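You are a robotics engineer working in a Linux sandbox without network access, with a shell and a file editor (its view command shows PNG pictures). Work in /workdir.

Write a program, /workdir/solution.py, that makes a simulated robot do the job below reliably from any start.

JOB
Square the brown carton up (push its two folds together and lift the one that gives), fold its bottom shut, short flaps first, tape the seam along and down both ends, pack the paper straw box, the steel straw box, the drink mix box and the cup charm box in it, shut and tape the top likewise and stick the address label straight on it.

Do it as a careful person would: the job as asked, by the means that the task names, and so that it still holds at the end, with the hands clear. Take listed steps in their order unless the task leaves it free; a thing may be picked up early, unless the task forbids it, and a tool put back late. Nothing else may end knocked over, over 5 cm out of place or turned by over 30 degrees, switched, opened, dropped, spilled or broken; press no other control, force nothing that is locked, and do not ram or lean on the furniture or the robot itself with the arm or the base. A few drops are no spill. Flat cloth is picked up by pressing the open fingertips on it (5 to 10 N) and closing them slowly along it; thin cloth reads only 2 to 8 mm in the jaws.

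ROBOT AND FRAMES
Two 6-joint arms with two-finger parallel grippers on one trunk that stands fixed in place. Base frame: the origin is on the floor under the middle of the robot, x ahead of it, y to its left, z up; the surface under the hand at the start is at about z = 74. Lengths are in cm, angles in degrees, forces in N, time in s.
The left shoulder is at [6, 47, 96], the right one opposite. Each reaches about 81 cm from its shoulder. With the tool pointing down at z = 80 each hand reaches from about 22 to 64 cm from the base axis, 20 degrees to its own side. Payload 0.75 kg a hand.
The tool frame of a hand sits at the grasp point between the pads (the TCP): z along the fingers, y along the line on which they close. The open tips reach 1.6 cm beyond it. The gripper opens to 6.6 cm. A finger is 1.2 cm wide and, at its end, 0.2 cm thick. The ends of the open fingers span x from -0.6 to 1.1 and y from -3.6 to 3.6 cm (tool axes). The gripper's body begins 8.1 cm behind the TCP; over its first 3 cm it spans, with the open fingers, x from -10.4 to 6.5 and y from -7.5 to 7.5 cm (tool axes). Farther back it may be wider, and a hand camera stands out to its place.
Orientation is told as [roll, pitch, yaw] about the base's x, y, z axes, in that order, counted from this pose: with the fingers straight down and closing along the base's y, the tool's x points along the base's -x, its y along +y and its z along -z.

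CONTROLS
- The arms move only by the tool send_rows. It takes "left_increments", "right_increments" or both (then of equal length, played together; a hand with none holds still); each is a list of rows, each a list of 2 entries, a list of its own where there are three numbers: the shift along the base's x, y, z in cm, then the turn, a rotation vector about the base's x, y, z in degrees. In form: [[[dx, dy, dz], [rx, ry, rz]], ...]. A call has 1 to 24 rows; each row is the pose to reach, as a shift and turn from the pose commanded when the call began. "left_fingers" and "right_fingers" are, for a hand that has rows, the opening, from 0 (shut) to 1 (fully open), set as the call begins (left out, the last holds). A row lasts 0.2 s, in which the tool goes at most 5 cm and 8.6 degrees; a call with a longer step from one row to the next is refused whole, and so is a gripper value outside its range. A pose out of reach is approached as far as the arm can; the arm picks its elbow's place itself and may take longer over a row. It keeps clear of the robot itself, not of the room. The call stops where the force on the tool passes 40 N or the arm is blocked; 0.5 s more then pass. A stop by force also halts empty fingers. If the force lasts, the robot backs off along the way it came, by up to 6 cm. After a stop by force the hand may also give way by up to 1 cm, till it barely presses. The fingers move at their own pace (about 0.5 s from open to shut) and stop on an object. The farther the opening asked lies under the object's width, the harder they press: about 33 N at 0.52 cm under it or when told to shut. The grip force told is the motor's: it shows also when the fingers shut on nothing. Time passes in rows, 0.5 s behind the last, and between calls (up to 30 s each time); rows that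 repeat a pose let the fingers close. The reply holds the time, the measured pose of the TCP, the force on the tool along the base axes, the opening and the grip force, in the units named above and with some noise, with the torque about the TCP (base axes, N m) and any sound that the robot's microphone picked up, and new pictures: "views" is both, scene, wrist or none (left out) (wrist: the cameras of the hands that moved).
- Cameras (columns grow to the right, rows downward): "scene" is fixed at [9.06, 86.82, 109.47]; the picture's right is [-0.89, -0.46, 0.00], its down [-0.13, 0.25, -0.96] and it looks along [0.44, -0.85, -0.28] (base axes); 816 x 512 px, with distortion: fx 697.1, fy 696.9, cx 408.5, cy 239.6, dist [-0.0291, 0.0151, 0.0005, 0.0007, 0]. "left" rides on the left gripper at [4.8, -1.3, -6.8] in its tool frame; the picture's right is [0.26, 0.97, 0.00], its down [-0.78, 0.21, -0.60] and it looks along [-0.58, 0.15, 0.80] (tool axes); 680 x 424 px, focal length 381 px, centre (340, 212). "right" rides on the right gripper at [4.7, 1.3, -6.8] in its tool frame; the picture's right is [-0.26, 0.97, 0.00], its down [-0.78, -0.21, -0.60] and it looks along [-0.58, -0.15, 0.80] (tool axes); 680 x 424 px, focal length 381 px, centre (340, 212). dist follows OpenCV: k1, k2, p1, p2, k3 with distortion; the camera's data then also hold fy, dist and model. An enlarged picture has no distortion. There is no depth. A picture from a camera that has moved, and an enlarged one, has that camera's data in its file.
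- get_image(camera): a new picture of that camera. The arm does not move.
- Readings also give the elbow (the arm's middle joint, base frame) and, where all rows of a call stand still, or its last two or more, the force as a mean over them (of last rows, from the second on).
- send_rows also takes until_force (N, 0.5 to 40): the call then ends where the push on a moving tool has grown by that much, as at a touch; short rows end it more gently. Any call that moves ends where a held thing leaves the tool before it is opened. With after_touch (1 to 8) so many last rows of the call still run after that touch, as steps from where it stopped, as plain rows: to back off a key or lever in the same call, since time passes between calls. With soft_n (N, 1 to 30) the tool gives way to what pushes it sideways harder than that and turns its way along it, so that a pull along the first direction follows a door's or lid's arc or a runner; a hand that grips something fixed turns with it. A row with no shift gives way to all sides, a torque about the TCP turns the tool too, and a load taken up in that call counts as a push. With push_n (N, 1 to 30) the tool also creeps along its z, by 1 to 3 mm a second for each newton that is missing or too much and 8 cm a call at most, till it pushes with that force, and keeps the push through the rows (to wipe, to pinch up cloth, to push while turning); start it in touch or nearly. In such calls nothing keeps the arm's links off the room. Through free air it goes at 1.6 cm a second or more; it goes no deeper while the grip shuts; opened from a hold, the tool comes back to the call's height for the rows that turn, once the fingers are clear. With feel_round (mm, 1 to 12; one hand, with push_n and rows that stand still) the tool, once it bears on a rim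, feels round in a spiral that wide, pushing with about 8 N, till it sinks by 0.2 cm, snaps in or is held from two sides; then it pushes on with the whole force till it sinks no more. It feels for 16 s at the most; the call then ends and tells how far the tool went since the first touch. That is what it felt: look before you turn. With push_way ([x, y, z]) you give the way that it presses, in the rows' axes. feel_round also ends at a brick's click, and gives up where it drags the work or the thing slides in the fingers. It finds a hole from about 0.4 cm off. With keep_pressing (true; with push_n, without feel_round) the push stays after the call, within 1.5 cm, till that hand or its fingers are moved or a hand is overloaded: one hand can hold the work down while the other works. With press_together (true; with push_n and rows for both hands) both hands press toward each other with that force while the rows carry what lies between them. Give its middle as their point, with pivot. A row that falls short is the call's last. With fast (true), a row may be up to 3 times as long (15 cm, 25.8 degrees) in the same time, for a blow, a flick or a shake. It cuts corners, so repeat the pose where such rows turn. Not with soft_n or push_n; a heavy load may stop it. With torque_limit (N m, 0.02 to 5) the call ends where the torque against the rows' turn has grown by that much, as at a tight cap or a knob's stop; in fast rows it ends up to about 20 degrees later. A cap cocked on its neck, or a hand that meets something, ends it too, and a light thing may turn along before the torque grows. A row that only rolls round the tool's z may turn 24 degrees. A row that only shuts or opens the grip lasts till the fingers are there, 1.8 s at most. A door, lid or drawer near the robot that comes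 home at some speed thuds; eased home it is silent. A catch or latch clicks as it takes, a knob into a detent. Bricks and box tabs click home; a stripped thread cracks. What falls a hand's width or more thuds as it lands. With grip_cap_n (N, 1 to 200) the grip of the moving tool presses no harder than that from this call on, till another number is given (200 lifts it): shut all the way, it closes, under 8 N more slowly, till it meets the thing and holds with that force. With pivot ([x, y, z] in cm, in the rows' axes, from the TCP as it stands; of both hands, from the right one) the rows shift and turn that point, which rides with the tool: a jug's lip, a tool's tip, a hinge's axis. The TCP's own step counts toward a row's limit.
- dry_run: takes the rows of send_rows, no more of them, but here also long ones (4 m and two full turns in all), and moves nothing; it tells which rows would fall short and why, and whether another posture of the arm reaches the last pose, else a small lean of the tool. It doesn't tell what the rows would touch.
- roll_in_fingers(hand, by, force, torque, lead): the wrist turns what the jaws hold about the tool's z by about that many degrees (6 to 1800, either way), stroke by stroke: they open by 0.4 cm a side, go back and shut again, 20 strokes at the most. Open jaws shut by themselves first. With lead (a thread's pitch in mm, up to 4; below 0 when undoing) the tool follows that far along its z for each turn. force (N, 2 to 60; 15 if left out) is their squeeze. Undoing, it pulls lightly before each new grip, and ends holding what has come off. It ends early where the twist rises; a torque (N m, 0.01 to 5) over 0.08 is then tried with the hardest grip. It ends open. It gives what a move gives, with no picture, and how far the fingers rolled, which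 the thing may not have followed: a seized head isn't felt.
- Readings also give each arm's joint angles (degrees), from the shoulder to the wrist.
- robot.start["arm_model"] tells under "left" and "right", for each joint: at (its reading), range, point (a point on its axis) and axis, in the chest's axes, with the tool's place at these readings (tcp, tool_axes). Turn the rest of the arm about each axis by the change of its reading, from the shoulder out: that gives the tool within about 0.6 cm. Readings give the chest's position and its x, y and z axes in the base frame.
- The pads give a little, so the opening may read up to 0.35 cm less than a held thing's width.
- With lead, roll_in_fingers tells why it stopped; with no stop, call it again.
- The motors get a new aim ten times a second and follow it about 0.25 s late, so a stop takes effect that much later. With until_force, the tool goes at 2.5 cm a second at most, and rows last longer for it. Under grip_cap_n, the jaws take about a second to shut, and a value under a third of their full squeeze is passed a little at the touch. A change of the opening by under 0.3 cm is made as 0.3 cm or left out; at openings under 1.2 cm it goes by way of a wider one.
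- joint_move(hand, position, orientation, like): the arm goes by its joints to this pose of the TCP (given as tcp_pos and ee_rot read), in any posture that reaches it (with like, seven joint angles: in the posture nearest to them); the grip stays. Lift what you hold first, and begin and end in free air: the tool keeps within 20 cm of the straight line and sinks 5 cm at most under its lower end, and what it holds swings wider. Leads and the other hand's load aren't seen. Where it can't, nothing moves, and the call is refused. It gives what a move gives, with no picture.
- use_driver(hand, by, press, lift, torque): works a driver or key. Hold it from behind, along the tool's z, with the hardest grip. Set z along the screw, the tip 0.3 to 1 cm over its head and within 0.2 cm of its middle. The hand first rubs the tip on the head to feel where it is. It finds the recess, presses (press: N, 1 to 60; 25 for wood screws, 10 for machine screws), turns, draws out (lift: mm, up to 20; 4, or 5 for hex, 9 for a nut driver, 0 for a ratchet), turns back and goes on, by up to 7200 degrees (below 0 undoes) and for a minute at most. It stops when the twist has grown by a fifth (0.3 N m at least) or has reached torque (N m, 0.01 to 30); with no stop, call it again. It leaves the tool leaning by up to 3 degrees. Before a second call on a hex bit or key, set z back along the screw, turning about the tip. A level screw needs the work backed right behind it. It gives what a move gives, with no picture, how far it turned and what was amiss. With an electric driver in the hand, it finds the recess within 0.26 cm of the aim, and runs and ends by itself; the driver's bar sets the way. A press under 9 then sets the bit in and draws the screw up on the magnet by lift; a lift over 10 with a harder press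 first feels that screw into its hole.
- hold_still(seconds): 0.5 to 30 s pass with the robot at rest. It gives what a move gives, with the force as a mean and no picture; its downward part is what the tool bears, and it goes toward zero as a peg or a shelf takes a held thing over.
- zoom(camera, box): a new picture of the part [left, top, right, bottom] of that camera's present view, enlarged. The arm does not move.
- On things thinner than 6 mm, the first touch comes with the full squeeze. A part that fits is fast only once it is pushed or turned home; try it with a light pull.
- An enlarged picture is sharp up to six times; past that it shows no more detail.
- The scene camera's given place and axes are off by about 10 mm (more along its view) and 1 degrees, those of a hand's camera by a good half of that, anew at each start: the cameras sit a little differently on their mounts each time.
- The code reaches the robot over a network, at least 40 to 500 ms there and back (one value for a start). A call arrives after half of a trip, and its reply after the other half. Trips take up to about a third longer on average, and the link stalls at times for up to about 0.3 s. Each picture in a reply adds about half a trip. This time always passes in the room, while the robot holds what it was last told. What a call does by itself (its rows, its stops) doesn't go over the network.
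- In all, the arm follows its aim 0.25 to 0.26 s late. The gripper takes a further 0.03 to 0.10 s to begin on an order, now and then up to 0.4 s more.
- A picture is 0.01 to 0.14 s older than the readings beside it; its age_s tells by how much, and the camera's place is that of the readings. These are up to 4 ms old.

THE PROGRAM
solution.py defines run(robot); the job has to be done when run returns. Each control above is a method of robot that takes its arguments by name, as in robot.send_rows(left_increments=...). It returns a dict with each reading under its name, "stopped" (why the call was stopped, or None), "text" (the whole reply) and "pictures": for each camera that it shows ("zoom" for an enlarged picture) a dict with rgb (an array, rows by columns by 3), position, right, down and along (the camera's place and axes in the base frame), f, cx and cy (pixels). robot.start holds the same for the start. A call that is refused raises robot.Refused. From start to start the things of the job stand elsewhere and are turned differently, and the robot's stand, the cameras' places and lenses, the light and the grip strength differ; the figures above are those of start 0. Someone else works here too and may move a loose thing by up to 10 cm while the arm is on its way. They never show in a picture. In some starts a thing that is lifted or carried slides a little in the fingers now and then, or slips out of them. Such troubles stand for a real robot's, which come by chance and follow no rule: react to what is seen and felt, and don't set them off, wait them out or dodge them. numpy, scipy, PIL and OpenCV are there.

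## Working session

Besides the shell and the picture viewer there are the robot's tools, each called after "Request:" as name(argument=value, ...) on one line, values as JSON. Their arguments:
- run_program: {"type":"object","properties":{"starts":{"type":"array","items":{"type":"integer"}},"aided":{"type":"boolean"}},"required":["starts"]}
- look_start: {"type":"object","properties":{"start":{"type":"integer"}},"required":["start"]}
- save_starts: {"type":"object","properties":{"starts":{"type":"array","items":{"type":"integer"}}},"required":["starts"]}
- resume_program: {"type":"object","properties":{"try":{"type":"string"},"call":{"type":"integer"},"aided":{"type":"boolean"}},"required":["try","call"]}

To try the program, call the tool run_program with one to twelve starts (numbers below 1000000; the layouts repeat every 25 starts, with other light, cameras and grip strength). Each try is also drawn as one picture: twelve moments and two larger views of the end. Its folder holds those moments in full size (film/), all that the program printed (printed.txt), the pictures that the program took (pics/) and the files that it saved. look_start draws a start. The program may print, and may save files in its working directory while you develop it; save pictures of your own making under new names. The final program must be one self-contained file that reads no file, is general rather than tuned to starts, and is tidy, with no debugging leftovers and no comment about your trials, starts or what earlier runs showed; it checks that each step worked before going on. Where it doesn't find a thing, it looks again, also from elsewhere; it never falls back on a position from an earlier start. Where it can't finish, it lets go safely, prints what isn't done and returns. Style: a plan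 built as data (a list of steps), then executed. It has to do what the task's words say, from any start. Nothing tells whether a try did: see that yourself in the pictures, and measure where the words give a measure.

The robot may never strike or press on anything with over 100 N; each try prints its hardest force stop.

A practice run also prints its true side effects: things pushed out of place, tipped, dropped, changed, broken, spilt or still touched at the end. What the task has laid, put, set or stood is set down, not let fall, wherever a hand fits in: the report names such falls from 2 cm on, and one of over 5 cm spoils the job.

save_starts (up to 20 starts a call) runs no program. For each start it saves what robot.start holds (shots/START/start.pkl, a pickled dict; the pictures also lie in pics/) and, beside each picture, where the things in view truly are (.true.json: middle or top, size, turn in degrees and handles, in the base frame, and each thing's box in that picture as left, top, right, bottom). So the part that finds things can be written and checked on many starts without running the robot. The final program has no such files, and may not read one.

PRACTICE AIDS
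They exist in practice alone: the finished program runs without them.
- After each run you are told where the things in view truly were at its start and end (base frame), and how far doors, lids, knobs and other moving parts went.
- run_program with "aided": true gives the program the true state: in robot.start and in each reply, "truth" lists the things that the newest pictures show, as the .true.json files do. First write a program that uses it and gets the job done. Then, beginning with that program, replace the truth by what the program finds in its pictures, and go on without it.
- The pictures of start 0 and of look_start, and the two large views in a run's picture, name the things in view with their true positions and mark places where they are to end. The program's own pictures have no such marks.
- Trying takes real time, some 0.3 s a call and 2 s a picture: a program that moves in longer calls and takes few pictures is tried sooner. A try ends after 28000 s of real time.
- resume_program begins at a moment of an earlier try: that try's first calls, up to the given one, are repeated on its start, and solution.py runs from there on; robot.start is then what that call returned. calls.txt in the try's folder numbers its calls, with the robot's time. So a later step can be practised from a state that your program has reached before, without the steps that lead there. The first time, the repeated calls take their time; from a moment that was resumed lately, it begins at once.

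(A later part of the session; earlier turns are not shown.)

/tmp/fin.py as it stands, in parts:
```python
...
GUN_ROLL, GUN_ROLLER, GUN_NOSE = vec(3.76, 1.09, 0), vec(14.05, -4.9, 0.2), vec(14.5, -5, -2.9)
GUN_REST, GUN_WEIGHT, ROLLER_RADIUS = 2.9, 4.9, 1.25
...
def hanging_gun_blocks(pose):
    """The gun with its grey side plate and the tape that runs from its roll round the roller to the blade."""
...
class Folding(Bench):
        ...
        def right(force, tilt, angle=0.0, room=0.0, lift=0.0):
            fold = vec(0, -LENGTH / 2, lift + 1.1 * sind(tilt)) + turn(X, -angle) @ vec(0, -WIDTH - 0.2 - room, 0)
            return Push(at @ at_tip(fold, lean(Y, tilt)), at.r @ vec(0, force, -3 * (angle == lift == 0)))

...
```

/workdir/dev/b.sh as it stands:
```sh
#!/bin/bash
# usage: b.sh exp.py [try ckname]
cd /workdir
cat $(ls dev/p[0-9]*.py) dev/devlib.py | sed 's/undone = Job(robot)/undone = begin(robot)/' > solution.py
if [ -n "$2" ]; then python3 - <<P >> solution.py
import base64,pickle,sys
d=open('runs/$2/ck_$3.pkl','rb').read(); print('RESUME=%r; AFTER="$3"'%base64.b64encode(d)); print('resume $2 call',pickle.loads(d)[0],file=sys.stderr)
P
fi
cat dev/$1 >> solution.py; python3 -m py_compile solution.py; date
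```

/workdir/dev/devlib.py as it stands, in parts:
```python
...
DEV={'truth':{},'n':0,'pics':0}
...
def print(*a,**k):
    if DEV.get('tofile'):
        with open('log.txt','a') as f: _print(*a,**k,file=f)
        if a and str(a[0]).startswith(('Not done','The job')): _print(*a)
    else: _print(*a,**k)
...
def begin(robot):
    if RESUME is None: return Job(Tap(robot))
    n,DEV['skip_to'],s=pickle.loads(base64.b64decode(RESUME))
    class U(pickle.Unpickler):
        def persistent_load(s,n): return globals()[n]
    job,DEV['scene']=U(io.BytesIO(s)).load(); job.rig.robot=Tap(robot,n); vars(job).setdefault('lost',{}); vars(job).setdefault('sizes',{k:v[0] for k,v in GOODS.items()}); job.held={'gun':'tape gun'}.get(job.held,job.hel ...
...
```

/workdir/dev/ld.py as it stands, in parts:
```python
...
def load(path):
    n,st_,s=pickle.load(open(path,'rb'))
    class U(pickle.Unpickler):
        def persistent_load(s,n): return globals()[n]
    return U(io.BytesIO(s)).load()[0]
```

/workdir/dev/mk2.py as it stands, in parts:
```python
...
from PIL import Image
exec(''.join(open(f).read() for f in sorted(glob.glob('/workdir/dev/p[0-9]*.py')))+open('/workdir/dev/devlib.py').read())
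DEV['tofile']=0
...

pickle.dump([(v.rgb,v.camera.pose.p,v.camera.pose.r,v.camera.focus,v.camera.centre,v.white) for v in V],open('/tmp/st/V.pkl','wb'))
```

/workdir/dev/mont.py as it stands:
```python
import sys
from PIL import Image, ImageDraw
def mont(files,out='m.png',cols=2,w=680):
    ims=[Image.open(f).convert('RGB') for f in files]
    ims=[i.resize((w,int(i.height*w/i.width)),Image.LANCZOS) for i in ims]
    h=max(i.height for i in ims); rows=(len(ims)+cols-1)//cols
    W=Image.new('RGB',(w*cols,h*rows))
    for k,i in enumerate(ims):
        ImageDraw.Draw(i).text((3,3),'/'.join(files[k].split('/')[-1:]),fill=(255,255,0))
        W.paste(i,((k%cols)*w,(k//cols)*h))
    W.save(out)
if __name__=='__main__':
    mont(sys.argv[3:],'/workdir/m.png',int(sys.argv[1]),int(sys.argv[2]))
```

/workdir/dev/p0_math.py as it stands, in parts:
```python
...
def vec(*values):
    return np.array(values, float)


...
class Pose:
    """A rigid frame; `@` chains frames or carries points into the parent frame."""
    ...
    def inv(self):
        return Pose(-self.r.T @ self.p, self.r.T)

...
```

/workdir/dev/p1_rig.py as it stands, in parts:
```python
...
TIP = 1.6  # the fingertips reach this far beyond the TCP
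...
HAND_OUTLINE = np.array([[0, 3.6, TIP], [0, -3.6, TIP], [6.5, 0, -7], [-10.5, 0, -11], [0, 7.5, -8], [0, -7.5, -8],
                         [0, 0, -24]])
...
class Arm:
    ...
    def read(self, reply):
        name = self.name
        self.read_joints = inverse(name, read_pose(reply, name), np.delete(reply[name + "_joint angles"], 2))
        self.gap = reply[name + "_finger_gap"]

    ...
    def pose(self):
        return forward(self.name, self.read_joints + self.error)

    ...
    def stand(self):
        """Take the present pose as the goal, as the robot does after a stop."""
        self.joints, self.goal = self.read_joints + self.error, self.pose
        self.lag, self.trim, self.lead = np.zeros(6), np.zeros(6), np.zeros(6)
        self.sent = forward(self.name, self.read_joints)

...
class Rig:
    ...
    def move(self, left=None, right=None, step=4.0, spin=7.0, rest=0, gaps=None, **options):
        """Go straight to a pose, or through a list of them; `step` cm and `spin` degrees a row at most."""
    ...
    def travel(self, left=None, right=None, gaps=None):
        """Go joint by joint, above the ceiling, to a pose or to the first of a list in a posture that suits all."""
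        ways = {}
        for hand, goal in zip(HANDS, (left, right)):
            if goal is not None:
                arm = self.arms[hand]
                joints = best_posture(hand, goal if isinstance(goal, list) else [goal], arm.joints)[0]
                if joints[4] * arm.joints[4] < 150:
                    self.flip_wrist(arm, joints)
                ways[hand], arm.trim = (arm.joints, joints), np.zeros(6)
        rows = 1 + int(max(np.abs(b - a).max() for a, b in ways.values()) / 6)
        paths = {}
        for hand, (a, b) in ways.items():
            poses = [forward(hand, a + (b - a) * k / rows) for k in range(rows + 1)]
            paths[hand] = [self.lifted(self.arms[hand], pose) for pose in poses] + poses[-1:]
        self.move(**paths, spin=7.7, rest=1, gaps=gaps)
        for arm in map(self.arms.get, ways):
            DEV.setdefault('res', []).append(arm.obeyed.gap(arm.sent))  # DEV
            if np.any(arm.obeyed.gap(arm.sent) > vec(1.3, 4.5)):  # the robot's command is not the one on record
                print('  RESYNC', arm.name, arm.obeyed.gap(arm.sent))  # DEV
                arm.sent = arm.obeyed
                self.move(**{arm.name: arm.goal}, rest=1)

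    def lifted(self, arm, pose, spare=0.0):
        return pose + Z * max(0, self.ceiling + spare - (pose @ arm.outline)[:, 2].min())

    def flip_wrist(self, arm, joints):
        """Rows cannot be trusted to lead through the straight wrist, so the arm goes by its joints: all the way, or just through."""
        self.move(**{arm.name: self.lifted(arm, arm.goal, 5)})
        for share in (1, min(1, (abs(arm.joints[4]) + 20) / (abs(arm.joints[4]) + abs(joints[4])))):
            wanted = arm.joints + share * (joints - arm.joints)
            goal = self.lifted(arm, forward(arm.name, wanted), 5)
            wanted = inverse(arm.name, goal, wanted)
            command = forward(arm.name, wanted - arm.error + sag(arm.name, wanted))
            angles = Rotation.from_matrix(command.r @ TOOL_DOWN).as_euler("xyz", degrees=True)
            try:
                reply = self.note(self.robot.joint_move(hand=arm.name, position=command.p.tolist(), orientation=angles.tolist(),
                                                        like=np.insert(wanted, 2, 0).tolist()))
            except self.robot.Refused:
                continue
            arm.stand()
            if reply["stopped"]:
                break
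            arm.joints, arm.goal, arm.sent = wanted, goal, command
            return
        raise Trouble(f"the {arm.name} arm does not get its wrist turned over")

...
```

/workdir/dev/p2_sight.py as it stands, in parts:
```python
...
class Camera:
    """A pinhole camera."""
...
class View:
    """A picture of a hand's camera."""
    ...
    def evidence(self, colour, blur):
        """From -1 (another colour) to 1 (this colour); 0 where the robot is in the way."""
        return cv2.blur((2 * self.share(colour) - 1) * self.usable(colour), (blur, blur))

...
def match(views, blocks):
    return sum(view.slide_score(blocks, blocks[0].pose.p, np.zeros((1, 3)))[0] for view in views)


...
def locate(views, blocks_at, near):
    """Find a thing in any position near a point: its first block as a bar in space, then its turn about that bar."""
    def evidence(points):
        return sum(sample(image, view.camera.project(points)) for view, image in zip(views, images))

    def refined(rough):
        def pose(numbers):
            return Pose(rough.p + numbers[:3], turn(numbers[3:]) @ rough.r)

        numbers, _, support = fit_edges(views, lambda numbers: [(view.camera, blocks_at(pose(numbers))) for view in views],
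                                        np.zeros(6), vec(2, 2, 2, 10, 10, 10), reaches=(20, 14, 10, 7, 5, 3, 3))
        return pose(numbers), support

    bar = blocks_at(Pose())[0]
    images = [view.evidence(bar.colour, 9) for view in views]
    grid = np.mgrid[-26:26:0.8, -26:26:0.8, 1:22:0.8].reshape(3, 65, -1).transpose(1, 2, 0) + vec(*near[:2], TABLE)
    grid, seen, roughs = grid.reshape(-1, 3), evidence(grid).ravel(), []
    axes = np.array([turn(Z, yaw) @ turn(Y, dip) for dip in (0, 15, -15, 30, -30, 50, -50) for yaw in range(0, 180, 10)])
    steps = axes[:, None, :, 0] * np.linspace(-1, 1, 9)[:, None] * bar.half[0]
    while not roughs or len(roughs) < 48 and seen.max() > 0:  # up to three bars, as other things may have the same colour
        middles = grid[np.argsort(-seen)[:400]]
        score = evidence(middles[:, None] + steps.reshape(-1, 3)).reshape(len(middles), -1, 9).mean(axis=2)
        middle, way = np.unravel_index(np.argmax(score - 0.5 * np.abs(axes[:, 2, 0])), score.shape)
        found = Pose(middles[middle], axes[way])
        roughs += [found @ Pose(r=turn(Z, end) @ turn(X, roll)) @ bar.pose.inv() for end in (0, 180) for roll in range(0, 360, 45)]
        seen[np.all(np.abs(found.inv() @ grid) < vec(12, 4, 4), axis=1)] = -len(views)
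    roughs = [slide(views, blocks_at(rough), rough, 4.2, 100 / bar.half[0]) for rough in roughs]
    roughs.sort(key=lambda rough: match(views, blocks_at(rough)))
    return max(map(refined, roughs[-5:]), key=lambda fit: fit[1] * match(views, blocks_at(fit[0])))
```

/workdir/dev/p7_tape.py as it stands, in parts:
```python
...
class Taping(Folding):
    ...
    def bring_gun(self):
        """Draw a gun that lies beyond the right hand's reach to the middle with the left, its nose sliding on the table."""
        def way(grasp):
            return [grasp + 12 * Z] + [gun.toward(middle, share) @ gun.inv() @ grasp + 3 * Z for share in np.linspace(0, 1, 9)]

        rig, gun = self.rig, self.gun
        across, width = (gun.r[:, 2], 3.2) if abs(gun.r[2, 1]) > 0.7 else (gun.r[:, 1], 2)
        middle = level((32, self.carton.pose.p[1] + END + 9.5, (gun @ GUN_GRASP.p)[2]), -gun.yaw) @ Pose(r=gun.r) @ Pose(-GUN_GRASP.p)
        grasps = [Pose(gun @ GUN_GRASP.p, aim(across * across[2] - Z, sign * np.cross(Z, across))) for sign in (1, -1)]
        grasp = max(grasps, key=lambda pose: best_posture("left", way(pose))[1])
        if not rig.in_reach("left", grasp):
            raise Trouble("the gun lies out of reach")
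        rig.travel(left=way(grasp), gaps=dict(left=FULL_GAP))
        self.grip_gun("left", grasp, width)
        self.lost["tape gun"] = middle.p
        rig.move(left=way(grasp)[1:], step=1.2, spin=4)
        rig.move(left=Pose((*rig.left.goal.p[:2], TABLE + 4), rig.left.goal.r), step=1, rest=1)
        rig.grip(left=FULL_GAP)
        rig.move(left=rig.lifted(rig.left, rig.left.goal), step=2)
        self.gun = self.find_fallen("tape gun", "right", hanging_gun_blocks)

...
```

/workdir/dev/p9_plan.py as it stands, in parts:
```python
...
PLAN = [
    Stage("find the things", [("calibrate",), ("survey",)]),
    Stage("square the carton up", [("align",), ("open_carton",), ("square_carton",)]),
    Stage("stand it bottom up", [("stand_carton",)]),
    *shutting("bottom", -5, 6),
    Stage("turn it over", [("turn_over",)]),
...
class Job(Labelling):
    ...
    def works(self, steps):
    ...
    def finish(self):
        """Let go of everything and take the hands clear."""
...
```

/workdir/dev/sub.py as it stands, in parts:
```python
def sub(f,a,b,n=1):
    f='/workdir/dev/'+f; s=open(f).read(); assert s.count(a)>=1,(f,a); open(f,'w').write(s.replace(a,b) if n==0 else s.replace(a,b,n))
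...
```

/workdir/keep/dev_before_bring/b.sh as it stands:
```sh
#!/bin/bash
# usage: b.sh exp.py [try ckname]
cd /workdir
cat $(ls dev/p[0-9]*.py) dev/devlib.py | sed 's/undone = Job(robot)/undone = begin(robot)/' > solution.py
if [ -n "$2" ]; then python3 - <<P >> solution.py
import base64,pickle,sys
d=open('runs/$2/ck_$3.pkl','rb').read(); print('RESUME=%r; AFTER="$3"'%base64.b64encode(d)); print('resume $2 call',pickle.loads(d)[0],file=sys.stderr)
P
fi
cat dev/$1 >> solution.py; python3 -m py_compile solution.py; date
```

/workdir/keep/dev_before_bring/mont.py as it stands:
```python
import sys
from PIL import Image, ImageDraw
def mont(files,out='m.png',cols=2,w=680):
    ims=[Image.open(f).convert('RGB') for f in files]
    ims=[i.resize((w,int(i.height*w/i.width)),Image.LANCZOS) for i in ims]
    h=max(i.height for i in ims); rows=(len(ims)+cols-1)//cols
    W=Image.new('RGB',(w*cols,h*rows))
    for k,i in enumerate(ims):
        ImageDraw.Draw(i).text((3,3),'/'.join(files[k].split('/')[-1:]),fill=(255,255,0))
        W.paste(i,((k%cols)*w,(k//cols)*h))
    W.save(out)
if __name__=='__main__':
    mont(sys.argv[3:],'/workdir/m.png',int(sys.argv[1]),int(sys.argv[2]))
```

View /workdir/m.png

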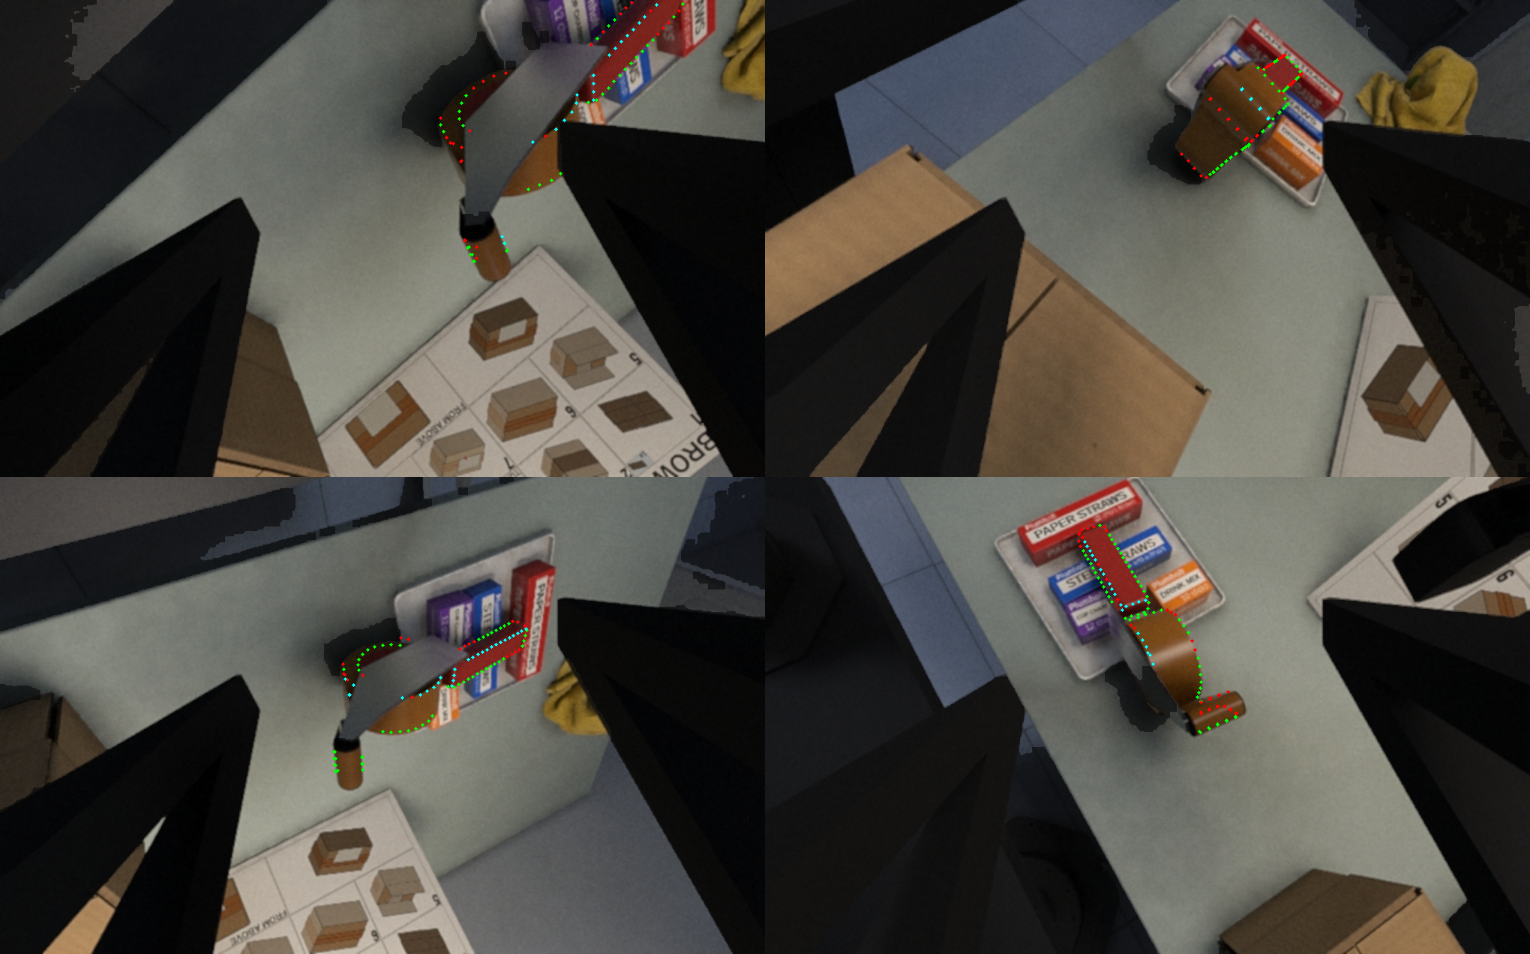

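```bash
cd /workdir && cat > dev/loc2.py <<'E'
import glob,json,os,sys
src=''.join(open(f).read() for f in sorted(glob.glob('/workdir/dev/p[0-9]*.py')))
src=src.replace("        roughs += [found @","        print('bar',found.p,found.r[:,0],seen.max(),score.max())\n        roughs += [found @").replace("    return max(map(refined","    print([(r.p.round(),round(match(views,blocks_at(r)),2)) for r in roughs[-8:]])\n    return max(map(refined")
exec(src+open('/workdir/dev/devlib.py').read()); DEV['tofile']=0
V=[View(a,Camera(Pose(p,r),f,c),w) for a,p,r,f,c,w in pickle.load(open('/tmp/st/V.pkl','rb'))][3:]
f,s=locate(V,hanging_gun_blocks,vec(39,20,77)); print(f.p,s,match(V,hanging_gun_blocks(f)))
cv2.imwrite('/workdir/m.png',np.vstack([np.hstack([(127+127*v.evidence(c,3)) for v in V]) for c in ('red','tape')])[::2,::2].astype(np.uint8))
E
python3 dev/loc2.py; sed -n '/^COLOURS/,/^class Camera/p' dev/p2_sight.py | head -40; sed -n '/^class View/,/def evidence/p' dev/p2_sight.py
```

```text
bar [45.8 42.8 76.6] [ 0.62  0.74 -0.26] 4.0 3.9973068
bar [40.2 31.6 81.4] [ 0.3   0.81 -0.5 ] 4.0 3.881557
bar [41.8 44.4 75.8] [1. 0. 0.] 3.0 3.2182999
[(array([53., 46., 77.]), np.float64(0.45)), (array([52., 50., 73.]), np.float64(0.46)), (array([44., 38., 76.]), np.float64(0.47)), (array([55., 51., 76.]), np.float64(0.52)), (array([53., 47., 74.]), np.float64(0.54)), (array([53., 47., 77.]), np.float64(0.55)), (array([53., 49., 73.]), np.float64(0.6)), (array([55., 48., 76.]), np.float64(0.65))]
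[52.71 46.95 76.71] 0.2590444424614278 0.7399098317771567
COLOURS = {"card": (52, 19, 0.19), "orange": (50, 20, 0.36), "red": (3, 18, 0.35), "blue": (-120, 24, 0.28),
           "purple": (-58, 22, 0.12), "tape": (56, 20, 0.62)}
OVER_PRINT = cv2.getStructuringElement(cv2.MORPH_ELLIPSE, (31, 31))  # bridges the printing on a box
CORNERS = np.array([[a, b, c] for a in (-1, 1) for b in (-1, 1) for c in (-1, 1)], float)
EDGES = [(i, j) for i in range(8) for j in range(i) if np.abs(CORNERS[i] - CORNERS[j]).sum() == 2]


class Block:
    """A box-shaped part of a model, given by two opposite corners in a frame. Colour None only hides things."""

    def __init__(self, frame, low, high, colour):
        low, high = vec(*low), vec(*high)
        self.pose, self.half, self.colour = frame @ Pose((low + high) / 2), np.abs(high - low) / 2, colour


def cast(blocks, origin, rays):
    """For each ray: the index of the block that it meets first (or -1), how far along, and the normal there."""
    first, depth, normal = np.full(len(rays), -1), np.full(len(rays), np.inf), np.zeros((len(rays), 3))
    for index, block in enumerate(blocks):
        start, way = (origin - block.pose.p) @ block.pose.r, rays @ block.pose.r + 1e-12
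        entries, exits = np.sort([(-block.half - start) / way, (block.half - start) / way], axis=0)
        near = entries.max(axis=1)
        met = (near < exits.min(axis=1)) & (near > 0) & (near < depth)
        first[met], depth[met], normal[met] = index, near[met], block.pose.r.T[entries.argmax(axis=1)[met]]
    return first, depth, normal


def ramp(value, low, high):
    return np.clip((value - low) / (high - low), 0, 1).astype(np.float32)


def likeness(chroma, colour):
    hue, tolerance, least = COLOURS[colour]
    return (ramp(np.abs(chroma), 0.6 * least, 1.4 * least)
            * ramp(np.abs(wrap(np.angle(chroma, deg=True) - hue)), 1.3 * tolerance, 0.8 * tolerance))


def sample(image, pixels, outside=0.0):
    flat = pixels.reshape(-1, pixels.shape[-2], 2).astype(np.float32)
    return cv2.remap(image, flat, None, cv2.INTER_LINEAR, borderValue=outside).reshape(pixels.shape[:-1])
class View:
    """A picture of a hand's camera."""

    def __init__(self, rgb, camera, white=None):
        self.rgb, self.camera = rgb, camera
        log = np.log(cv2.GaussianBlur(self.rgb.astype(np.float32), (0, 0), 1.0) + 8)
        self.light, self.glow = log.mean(axis=2), log[..., 0] - np.percentile(log[..., 0], 85)
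        chroma = log[..., 0] - log[..., 1] + 1j * (log[..., 1] - log[..., 2])
        if white is None:
            grey = chroma[(np.abs(chroma) < 0.25) & (self.light > np.percentile(self.light, 40))]
            white = np.median(grey.real) + 1j * np.median(grey.imag) if grey.size else 0
        self.white, self.chroma = white, chroma - white
        shade = np.percentile(self.light, 85) - self.light
        paled = ramp(shade, 0.4, 0.9)  # card in the shade shows less colour and more grain
        card = likeness(self.chroma + paled * (1.7 * ndimage.gaussian_filter(self.chroma, 1.3) - self.chroma), "card")
        dark = (shade > 0.75) & (np.abs(self.chroma) < 0.33) & (card < 0.5)
        self.clear = 1 - cv2.morphologyEx(dark.astype(np.float32), cv2.MORPH_OPEN, np.ones((7, 7)))
        self.shares = {"card": card}

    def share(self, colour):
        """How much each pixel looks like a colour, from 0 to 1."""
        if colour == "white" and colour not in self.shares:
            paper = cv2.morphologyEx(self.light, cv2.MORPH_CLOSE, np.ones((9, 9)))
            table = np.median(self.light[self.clear > 0])
            self.shares[colour] = ramp(paper, table + 0.05, table + 0.22) * ramp(np.abs(self.chroma), 0.3, 0.2)
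        if colour not in self.shares:
            glow = 0.5 * self.glow * (colour == "orange")  # it has the card's hue, but is brighter
            share = likeness(self.chroma * np.maximum(1 + glow / np.maximum(np.abs(self.chroma), 0.15), 0), colour)
            solid = cv2.morphologyEx(share * self.clear, cv2.MORPH_OPEN, np.ones((3, 3)))
            self.shares[colour] = np.maximum(share, cv2.morphologyEx(solid, cv2.MORPH_CLOSE, OVER_PRINT))
        return self.shares[colour]

    def usable(self, colour):
        """Dark patches are taken for the robot and left out, except round the label, which lies on a dark feeder."""
        return np.ones_like(self.clear) if colour == "white" else self.clear

    def evidence(self, colour, blur):
```

View /workdir/m.png

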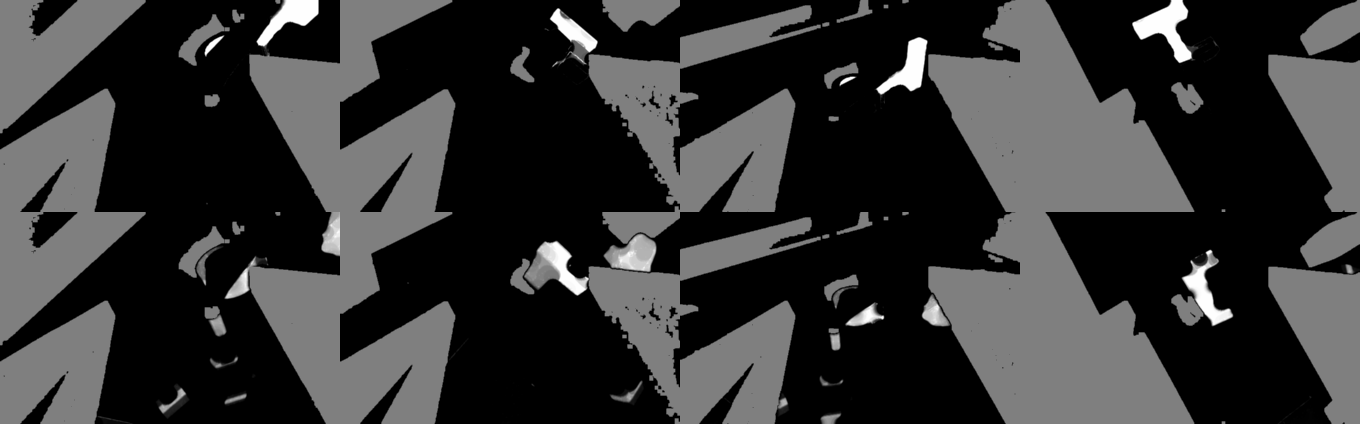

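Request:
resume_program(try="120_start3018", call=255, aided=true)

```text
start 3018: the program crashed; ended at 575 s after 0 calls; force stops 0; side effects: parcel front bottom is still touched; picture: runs/122_start3018/film.png
truly, at the start (base frame, cm): brown carton middle [44.0, 4.0, 74.2], turned -90.0 degrees; paper straw box middle [42.5, 44.0, 76.0], turned 2.0 degrees; brown carton inside top [39.8, 4.0, 81.3], turned -90.0 degrees; steel straw box middle [42.9, 36.8, 75.6], turned 2.0 degrees; drink mix box middle [48.4, 29.6, 76.2], turned 2.0 degrees; cup charm box middle [38.0, 29.2, 75.9], turned 2.0 degrees; address label middle [52.9, -26.5, 81.5], turned -85.0 degrees; white goods tray middle [42.9, 36.7, 74.6], turned -88.0 degrees; brown carton back bottom flap middle [35.7, -10.0, 75.1], turned to 0.0 degrees (shut 90.0, open 0.0); brown carton front bottom flap middle [35.7, 4.0, 74.2], turned to 0.0 degrees (shut 90.0, open 0.0); brown carton left bottom flap middle [36.1, 7.5, 74.8], turned to 0.0 degrees (shut 90.0, open 0.0); brown carton back wall middle [44.0, -10.0, 75.1], turned to 178.0 degrees (shut 90.0, open 0.0); brown carton left wall middle [44.0, 7.5, 74.8], turned to 2.0 degrees (shut 90.0, open 0.0); brown carton back top flap middle [52.4, -10.0, 75.1], turned to 0.0 degrees (shut 90.0, open 0.0); brown carton left top flap middle [52.0, 7.5, 74.8], turned to 0.0 degrees (shut 90.0, open 0.0); brown carton front top flap middle [52.4, 4.0, 74.2], turned to 0.0 degrees (shut 90.0, open 0.0)
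truly, at the end (base frame, cm): brown carton middle [30.9, -17.7, 85.9], turned -90.0 degrees; paper straw box middle [42.5, 44.0, 76.0], turned 2.0 degrees; brown carton inside top [38.0, -17.7, 90.1], turned -90.0 degrees; steel straw box middle [42.9, 36.8, 75.6], turned 2.0 degrees; drink mix box middle [48.4, 29.6, 76.2], turned 2.0 degrees; cup charm box middle [37.7, 31.7, 75.9], turned -2.0 degrees; address label middle [52.9, -26.5, 81.5], turned -85.0 degrees; brown carton front bottom flap middle [34.4, -17.7, 90.7], turned to 90.3 degrees (shut 90.0, open 0.0); brown carton left bottom flap middle [38.1, -10.6, 90.3], turned to 90.0 degrees (shut 90.0, open 0.0); brown carton left wall middle [38.1, -7.0, 85.9], turned to 90.1 degrees (shut 90.0, open 0.0); brown carton back bottom flap middle [41.7, -17.7, 90.7], turned to 90.3 degrees (shut 90.0, open 0.0); brown carton front top flap middle [30.9, -17.7, 77.5], turned to 1.2 degrees (shut 90.0, open 0.0); brown carton back wall middle [45.2, -17.8, 85.9], turned to 89.9 degrees (shut 90.0, open 0.0); brown carton left top flap middle [38.1, -7.1, 77.9], turned to 0.4 degrees (shut 90.0, open 0.0); label feeder middle [55.5, -26.3, 77.7], turned -85.0 degrees; red tape gun middle [40.7, 25.7, 79.5], turned -96.0 degrees
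truly, parts that move: brown carton back bottom flap turns from 90 (shut) to 0 (open) degrees: 0 at the start, -1.3 to 90.3 on the way, 90.3 at the end; brown carton front bottom flap turns from 90 (shut) to 0 (open) degrees: 0 at the start, 0 to 90.3 on the way, 90.3 at the end; brown carton left bottom flap turns from 90 (shut) to 0 (open) degrees: 0 at the start, 0 to 133.5 on the way, 90 at the end; brown carton back wall turns from 90 (shut) to 0 (open) degrees: 178 at the start, 45 to 178 on the way, 89.9 at the end; brown carton left wall turns from 90 (shut) to 0 (open) degrees: 2 at the start, 2 to 135 on the way, 90.1 at the end; brown carton back top flap turns from 90 (shut) to 0 (open) degrees: 0 at the start, -1.5 to 0.6 on the way, 0.2 at the end; brown carton left top flap turns from 90 (shut) to 0 (open) degrees: 0 at the start, 0 to 0.4 on the way, 0.4 at the end; brown carton front top flap turns from 90 (shut) to 0 (open) degrees: 0 at the start, 0 to 2.6 on the way, 1.2 at the end
Traceback (most recent call last):
  File "solution.py", line 2004, in works
    if dev_step(self, name, arguments): continue  # DEV
       ~~~~~~~~^^^^^^^^^^^^^^^^^^^^^^^
  File "solution.py", line 2190, in dev_step
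    ck(j,f"{DEV['n']:04d}_{name}"); print('==',name,*args,f"#{DEV['n']} cpu={time.process_time():.0f}")
    ~~^^^^^^^^^^^^^^^^^^^^^^^^^^^^
  File "solution.py", line 2087, in ck
    P(f).dump((job,DEV['scene'])); pickle.dump((DEV['n'],DEV.get('stage'),f.getvalue()),open(f'ck_{name}.pkl','wb')); job.rig.robot=r
    ~~~~~~~~~^^^^^^^^^^^^^^^^^^^^
AttributeError: Can't get local object 'run.<locals>.works'

During handling of the above exception, another exception occurred:

Traceback (most recent call last):
  File "solution.py", line 2209, in run
    print('result',j.do_stage(stage)); j.finish()
                   ~~~~~~~~~~^^^^^^^
  File "solution.py", line 2015, in do_stage
    if attempt and not self.works([("withdraw",), ("review",)]):
                       ~~~~~~~~~~^^^^^^^^^^^^^^^^^^^^^^^^^^^^^^
  File "solution.py", line 2207, in works
    return real(steps)
  File "solution.py", line 2006, in works
    except (Trouble, ValueError, self.rig.robot.Refused) as trouble:
                                 ^^^^^^^^^^^^^^^^^^^^^^
AttributeError: 'NoneType' object has no attribute 'Refused'
```

```bash
cd /workdir && cat > dev/q5.py <<'E'
DEV['quiet']=0.; DEV['tofile']=0
def run(robot):
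    j=begin(robot); DEV['skip_to']=None
    for a in j.rig.arms.values(): a.stand()
    j.rig.right.load=(10*Z,GUN_WEIGHT); j.rig.heard=''
    stage=[s for s in PLAN if s.name=='tape the bottom'][0]
    for k in range(2):
        if j.works([("withdraw",),("review",)]) and j.works([("slide_carton",-18),("take_gun",),("put_gun",)]): break
    j.finish()
E
dev/b.sh q5.py 120_start3018 slip
```

```text
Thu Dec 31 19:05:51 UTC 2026resume 120_start3018 call 255
```

Request:
resume_program(try="120_start3018", call=255, aided=true)

```text
start 3018: the program ran to its end; ended at 794 s after 93 calls; force stops 0; side effects: none; picture: runs/123_start3018/film.png
truly, at the start (base frame, cm): brown carton middle [44.0, 4.0, 74.2], turned -90.0 degrees; paper straw box middle [42.5, 44.0, 76.0], turned 2.0 degrees; brown carton inside top [39.8, 4.0, 81.3], turned -90.0 degrees; steel straw box middle [42.9, 36.8, 75.6], turned 2.0 degrees; drink mix box middle [48.4, 29.6, 76.2], turned 2.0 degrees; cup charm box middle [38.0, 29.2, 75.9], turned 2.0 degrees; address label middle [52.9, -26.5, 81.5], turned -85.0 degrees; white goods tray middle [42.9, 36.7, 74.6], turned -88.0 degrees; brown carton back bottom flap middle [35.7, -10.0, 75.1], turned to 0.0 degrees (shut 90.0, open 0.0); brown carton front bottom flap middle [35.7, 4.0, 74.2], turned to 0.0 degrees (shut 90.0, open 0.0); brown carton left bottom flap middle [36.1, 7.5, 74.8], turned to 0.0 degrees (shut 90.0, open 0.0); brown carton back wall middle [44.0, -10.0, 75.1], turned to 178.0 degrees (shut 90.0, open 0.0); brown carton left wall middle [44.0, 7.5, 74.8], turned to 2.0 degrees (shut 90.0, open 0.0); brown carton back top flap middle [52.4, -10.0, 75.1], turned to 0.0 degrees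 (shut 90.0, open 0.0); brown carton left top flap middle [52.0, 7.5, 74.8], turned to 0.0 degrees (shut 90.0, open 0.0); brown carton front top flap middle [52.4, 4.0, 74.2], turned to 0.0 degrees (shut 90.0, open 0.0)
truly, at the end (base frame, cm): brown carton middle [30.8, -17.7, 85.9], turned -90.0 degrees; paper straw box middle [42.5, 44.0, 76.0], turned 2.0 degrees; brown carton inside top [38.0, -17.7, 90.1], turned -90.0 degrees; steel straw box middle [42.9, 36.8, 75.6], turned 2.0 degrees; drink mix box middle [48.4, 29.6, 76.2], turned 2.0 degrees; cup charm box middle [38.0, 29.2, 75.9], turned 2.0 degrees; address label middle [52.9, -26.5, 81.5], turned -85.0 degrees; brown carton right bottom flap middle [38.0, -24.8, 90.3], turned to 90.0 degrees (shut 90.0, open 0.0); brown carton right wall middle [38.0, -28.4, 85.9], turned to 90.1 degrees (shut 90.0, open 0.0); brown carton front bottom flap middle [34.4, -17.7, 90.7], turned to 90.3 degrees (shut 90.0, open 0.0); red tape gun middle [42.8, -43.3, 76.9], turned 4.0 degrees; brown carton back bottom flap middle [41.6, -17.7, 90.7], turned to 90.3 degrees (shut 90.0, open 0.0); brown carton right top flap middle [38.0, -28.4, 77.9], turned to 0.1 degrees (shut 90.0, open 0.0); white goods tray middle [42.9, 36.7, 74.6], turned -88.0 degrees; brown carton back wall middle [45.2, -17.7, 85.9], turned to 89.9 degrees (shut 90.0, open 0.0); brown carton left bottom flap middle [38.0, -10.6, 90.3], turned to 90.0 degrees (shut 90.0, open 0.0)
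truly, parts that move: brown carton back bottom flap turns from 90 (shut) to 0 (open) degrees: 0 at the start, 0 to 90.3 on the way, 90.3 at the end; brown carton front bottom flap turns from 90 (shut) to 0 (open) degrees: 0 at the start, 0 to 90.3 on the way, 90.3 at the end; brown carton left bottom flap turns from 90 (shut) to 0 (open) degrees: 0 at the start, 0 to 90 on the way, 90 at the end; brown carton back wall turns from 90 (shut) to 0 (open) degrees: 178 at the start, 89.9 to 178 on the way, 89.9 at the end; brown carton left wall turns from 90 (shut) to 0 (open) degrees: 2 at the start, 2 to 90.1 on the way, 90.1 at the end; brown carton back top flap turns from 90 (shut) to 0 (open) degrees: 0 at the start, 0 to 0.5 on the way, 0.2 at the end; brown carton left top flap turns from 90 (shut) to 0 (open) degrees: 0 at the start, 0 to 1.1 on the way, 1 at the end; brown carton front top flap turns from 90 (shut) to 0 (open) degrees: 0 at the start, 0 to 9.6 on the way, 0.7 at the end
== withdraw #255 cpu=0
  RESYNC left (np.float64(4.067526309380527), np.float64(4.898908703526037))
  RESYNC right (np.float64(1.5216652755562605), np.float64(1.8527320672134922))
tape gun #272 sup=0.61 p=[ 44.2 -43.1  76.9] yaw=3.9  err=[ 0.1 -0.2  0. ] -0.1
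tape gun #274 sup=0.58 p=[ 44.2 -43.1  76.9] yaw=4.3  err=[ 0.1 -0.2  0. ] 0.3
== review #274 cpu=2
carton #278 sup=0.67 p=[ 35.  -25.4  85.8] yaw=46 ez=-1.00 o=90 b=100,95,94,95 ERR=[ 0.1 -0.3 -0.1][-0. -0.  0.] o-0 fb9 lb5 rb5
== slide_carton -18 #278 cpu=14
glance #282 sup=0.61 p=[ 35.2 -25.   85.8] yaw=47 ez=-1.00 o=88 b=100,95,94,95 ERR=[ 0.3  0.1 -0.1][0. 0. 1.] o-3 fb9 lb5 rb5
carton #297 sup=0.55 p=[ 40.3 -18.8  85.8] yaw=81 ez=-1.00 o=88 b=100,95,94,95 ERR=[ 0.3 -0.  -0.1][-0. -0.  0.] o-2 fb9 lb5 rb5
carton #303 sup=0.63 p=[ 40.3 -19.1  85.8] yaw=80 ez=-1.00 o=90 b=100,95,94,95 ERR=[ 0.2 -0.3 -0.1][-0. -0. -0.] o0 fb9 lb5 rb5
glance #307 sup=0.73 p=[ 40.3 -18.8  85.8] yaw=80 ez=-1.00 o=90 b=100,95,94,95 ERR=[ 0.3 -0.  -0.1][-0. -0.  0.] o-0 fb9 lb5 rb5
carton #322 sup=0.63 p=[ 38.3 -18.   85.8] yaw=90 ez=-1.00 o=89 b=100,95,94,95 ERR=[ 0.3 -0.3 -0.1][ 0. -0.  0.] o-1 fb9 lb5 rb5
== take_gun #322 cpu=17
hover #324 sup=0.46 p=[ 44.2 -43.   76.9] yaw=3.3
== put_gun #331 cpu=18
tape gun #341 sup=0.68 p=[ 42.9 -43.5  76.9] yaw=4.0  err=[ 0.1 -0.2  0. ] 0.0
== withdraw #341 cpu=18
== park #347 cpu=19
```

```bash
cd /workdir; grep -n "outline\b" dev/p1_rig.py dev/p[4-9]*.py | cut -c1-170; grep -n "def gun_hold" -A8 dev/p7_tape.py; sed -n '/def withdraw/,/def review/p' dev/p9_plan.py; head -12 runs/123_start3018/trace.txt 2>/dev/null; python3 dev/mont.py 4 400 runs/123_start3018/film/0[0-7]*.png
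```

```text
dev/p1_rig.py:92:        self.outline = HAND_OUTLINE
dev/p1_rig.py:234:        return pose + Z * max(0, self.ceiling + spare - (pose @ arm.outline)[:, 2].min())
dev/p8_pack.py:134:        """Both the box's outline and its colour have to show inside the carton."""
20:def gun_hold(numbers):
21-    """The tool's pose in the gun's frame: a place, and turns about the gun's x, y (the swing in the fingers) and z."""
22-    return Pose(numbers[:3], turn(numbers[3:] * vec(1, 0, 1)) @ turn(Y, -numbers[4]) @ GUN_GRASP.r)
23-
24-
25-def fit_hold(views, tool, carton):
26-    """How the gun hangs in the fingers, with each picture aligned on the carton, and how well they bear that out."""
27-    def gun(numbers):
28-        return hanging_gun_blocks(tool @ gun_hold(numbers[:6]).inv())
    def withdraw(self):
        """Let go of the card, back the hands out of the work and lay down the gun or a box that they carry."""
        rig = self.rig
        busy = "left" if self.held in GOODS else self.held and "right"
        if busy and self.held != "label" and rig.arms[busy].gap < 1:
            self.lost[self.held] = rig.arms[busy].pose @ (10 * Z * (busy == "right"))
            self.held = busy = rig.right.load = None
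        for hand, arm in rig.arms.items():
            pose = Pose(arm.goal.p, arm.goal.r)
            if hand != busy and (pose @ HAND_OUTLINE)[:, 2].min() < rig.ceiling:
                rig.move(**{hand: pose}, gaps={hand: min(arm.gap + 1.5, FULL_GAP)}, rest=2, grip_cap_n=200)
                pose = pose @ Pose(-5 * Z)
            rig.move(**{hand: [pose, rig.lifted(arm, pose, 4 * (hand == busy))]}, step=2)
        for hand in sorted(HANDS, key=lambda name: -rig.arms[name].goal.p[2]):  # the upper hand first, so that they do not meet
            if hand != busy:
                rig.travel(**{hand: PARK[hand]})
        if self.held == "tape gun":
            self.put_gun()
        elif self.held in GOODS:
            self.return_box()

    def review(self):
```

View /workdir/m.png

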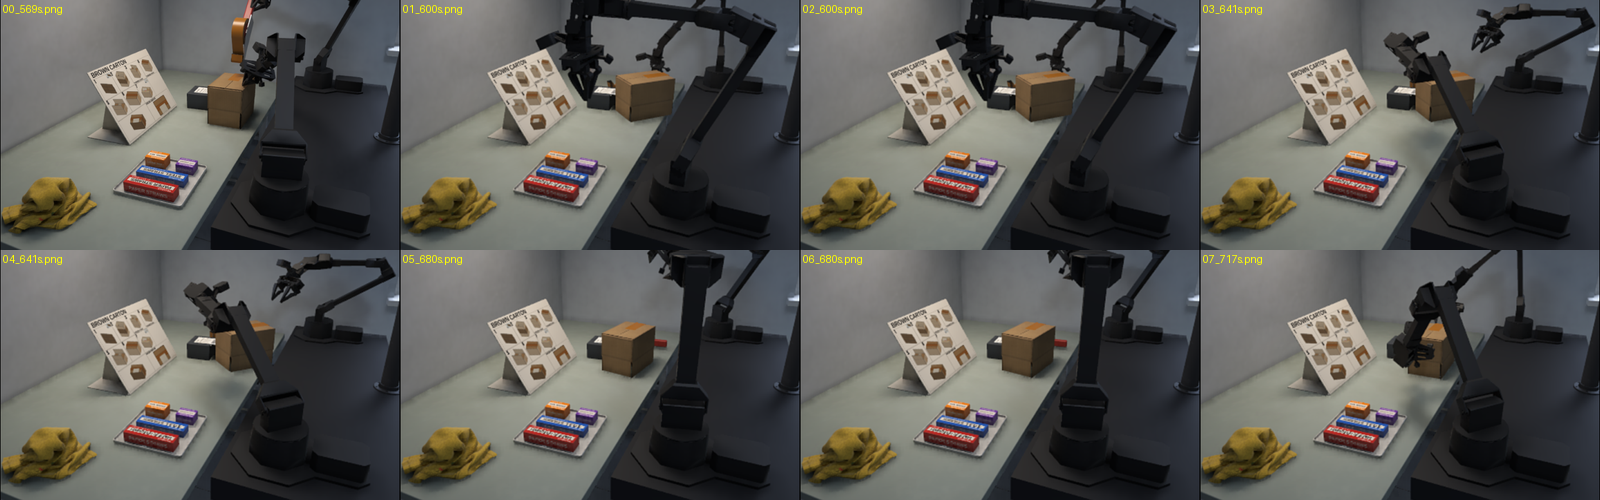

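```bash
cd /workdir && grep -n "lifted(" dev/p*.py | cut -c1-200 && python3 - <<'E'
exec(open('/workdir/dev/sub.py').read())
sub('p1_rig.py','''        self.outline = HAND_OUTLINE
''','')
sub('p1_rig.py','''    def lifted(self, arm, pose, spare=0.0):
        return pose + Z * max(0, self.ceiling + spare - (pose @ arm.outline)[:, 2].min())''','''    def lifted(self, pose, spare=0.0):
        return pose + Z * max(0, self.ceiling + spare - (pose @ HAND_OUTLINE)[:, 2].min())''')
sub('p1_rig.py','self.lifted(self.arms[hand], pose)','self.lifted(pose)')
sub('p1_rig.py','self.lifted(arm, ','self.lifted(',0)
sub('p7_tape.py','rig.lifted(rig.left, ','rig.lifted(',0)
sub('p8_pack.py','rig.lifted(rig.left, ','rig.lifted(',0)
sub('p9_plan.py','''            rig.move(**{hand: [pose, rig.lifted(arm, pose, 4 * (hand == busy))]}, step=2)
''','''            spare = 4 * (hand == busy)
            if hand == busy and self.held == "tape gun":
                spare += max(0, pose.p[2] - (pose @ self.hold.inv() @ GUN_ROLLER)[2] - TIP)
            rig.move(**{hand: [pose, rig.lifted(pose, spare)]}, step=2)
''')
E
grep -n "lifted(" dev/p*.py | cut -c1-200; python3 dev/final.py /tmp/f.py; dev/b.sh q5.py 120_start3018 slip
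```

```text
dev/p1_rig.py:224:            paths[hand] = [self.lifted(self.arms[hand], pose) for pose in poses] + poses[-1:]
dev/p1_rig.py:233:    def lifted(self, arm, pose, spare=0.0):
dev/p1_rig.py:238:        self.move(**{arm.name: self.lifted(arm, arm.goal, 5)})
dev/p1_rig.py:241:            goal = self.lifted(arm, forward(arm.name, wanted), 5)
dev/p7_tape.py:155:        rig.move(left=rig.lifted(rig.left, rig.left.goal), step=2)
dev/p8_pack.py:131:        rig.move(left=rig.lifted(rig.left, grasp), step=2)
dev/p9_plan.py:47:            rig.move(**{hand: [pose, rig.lifted(arm, pose, 4 * (hand == busy))]}, step=2)
dev/p1_rig.py:223:            paths[hand] = [self.lifted(pose) for pose in poses] + poses[-1:]
dev/p1_rig.py:232:    def lifted(self, pose, spare=0.0):
dev/p1_rig.py:237:        self.move(**{arm.name: self.lifted(arm.goal, 5)})
dev/p1_rig.py:240:            goal = self.lifted(forward(arm.name, wanted), 5)
dev/p7_tape.py:155:        rig.move(left=rig.lifted(rig.left.goal), step=2)
dev/p8_pack.py:131:        rig.move(left=rig.lifted(grasp), step=2)
dev/p9_plan.py:50:            rig.move(**{hand: [pose, rig.lifted(pose, spare)]}, step=2)
undefined: {}
unused top: {'run': 2008}
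unused attrs: {}
unused local standoffs {'at'}
2017 lines; longest 144 ; >130: 22
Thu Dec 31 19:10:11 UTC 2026resume 120_start3018 call 255
```

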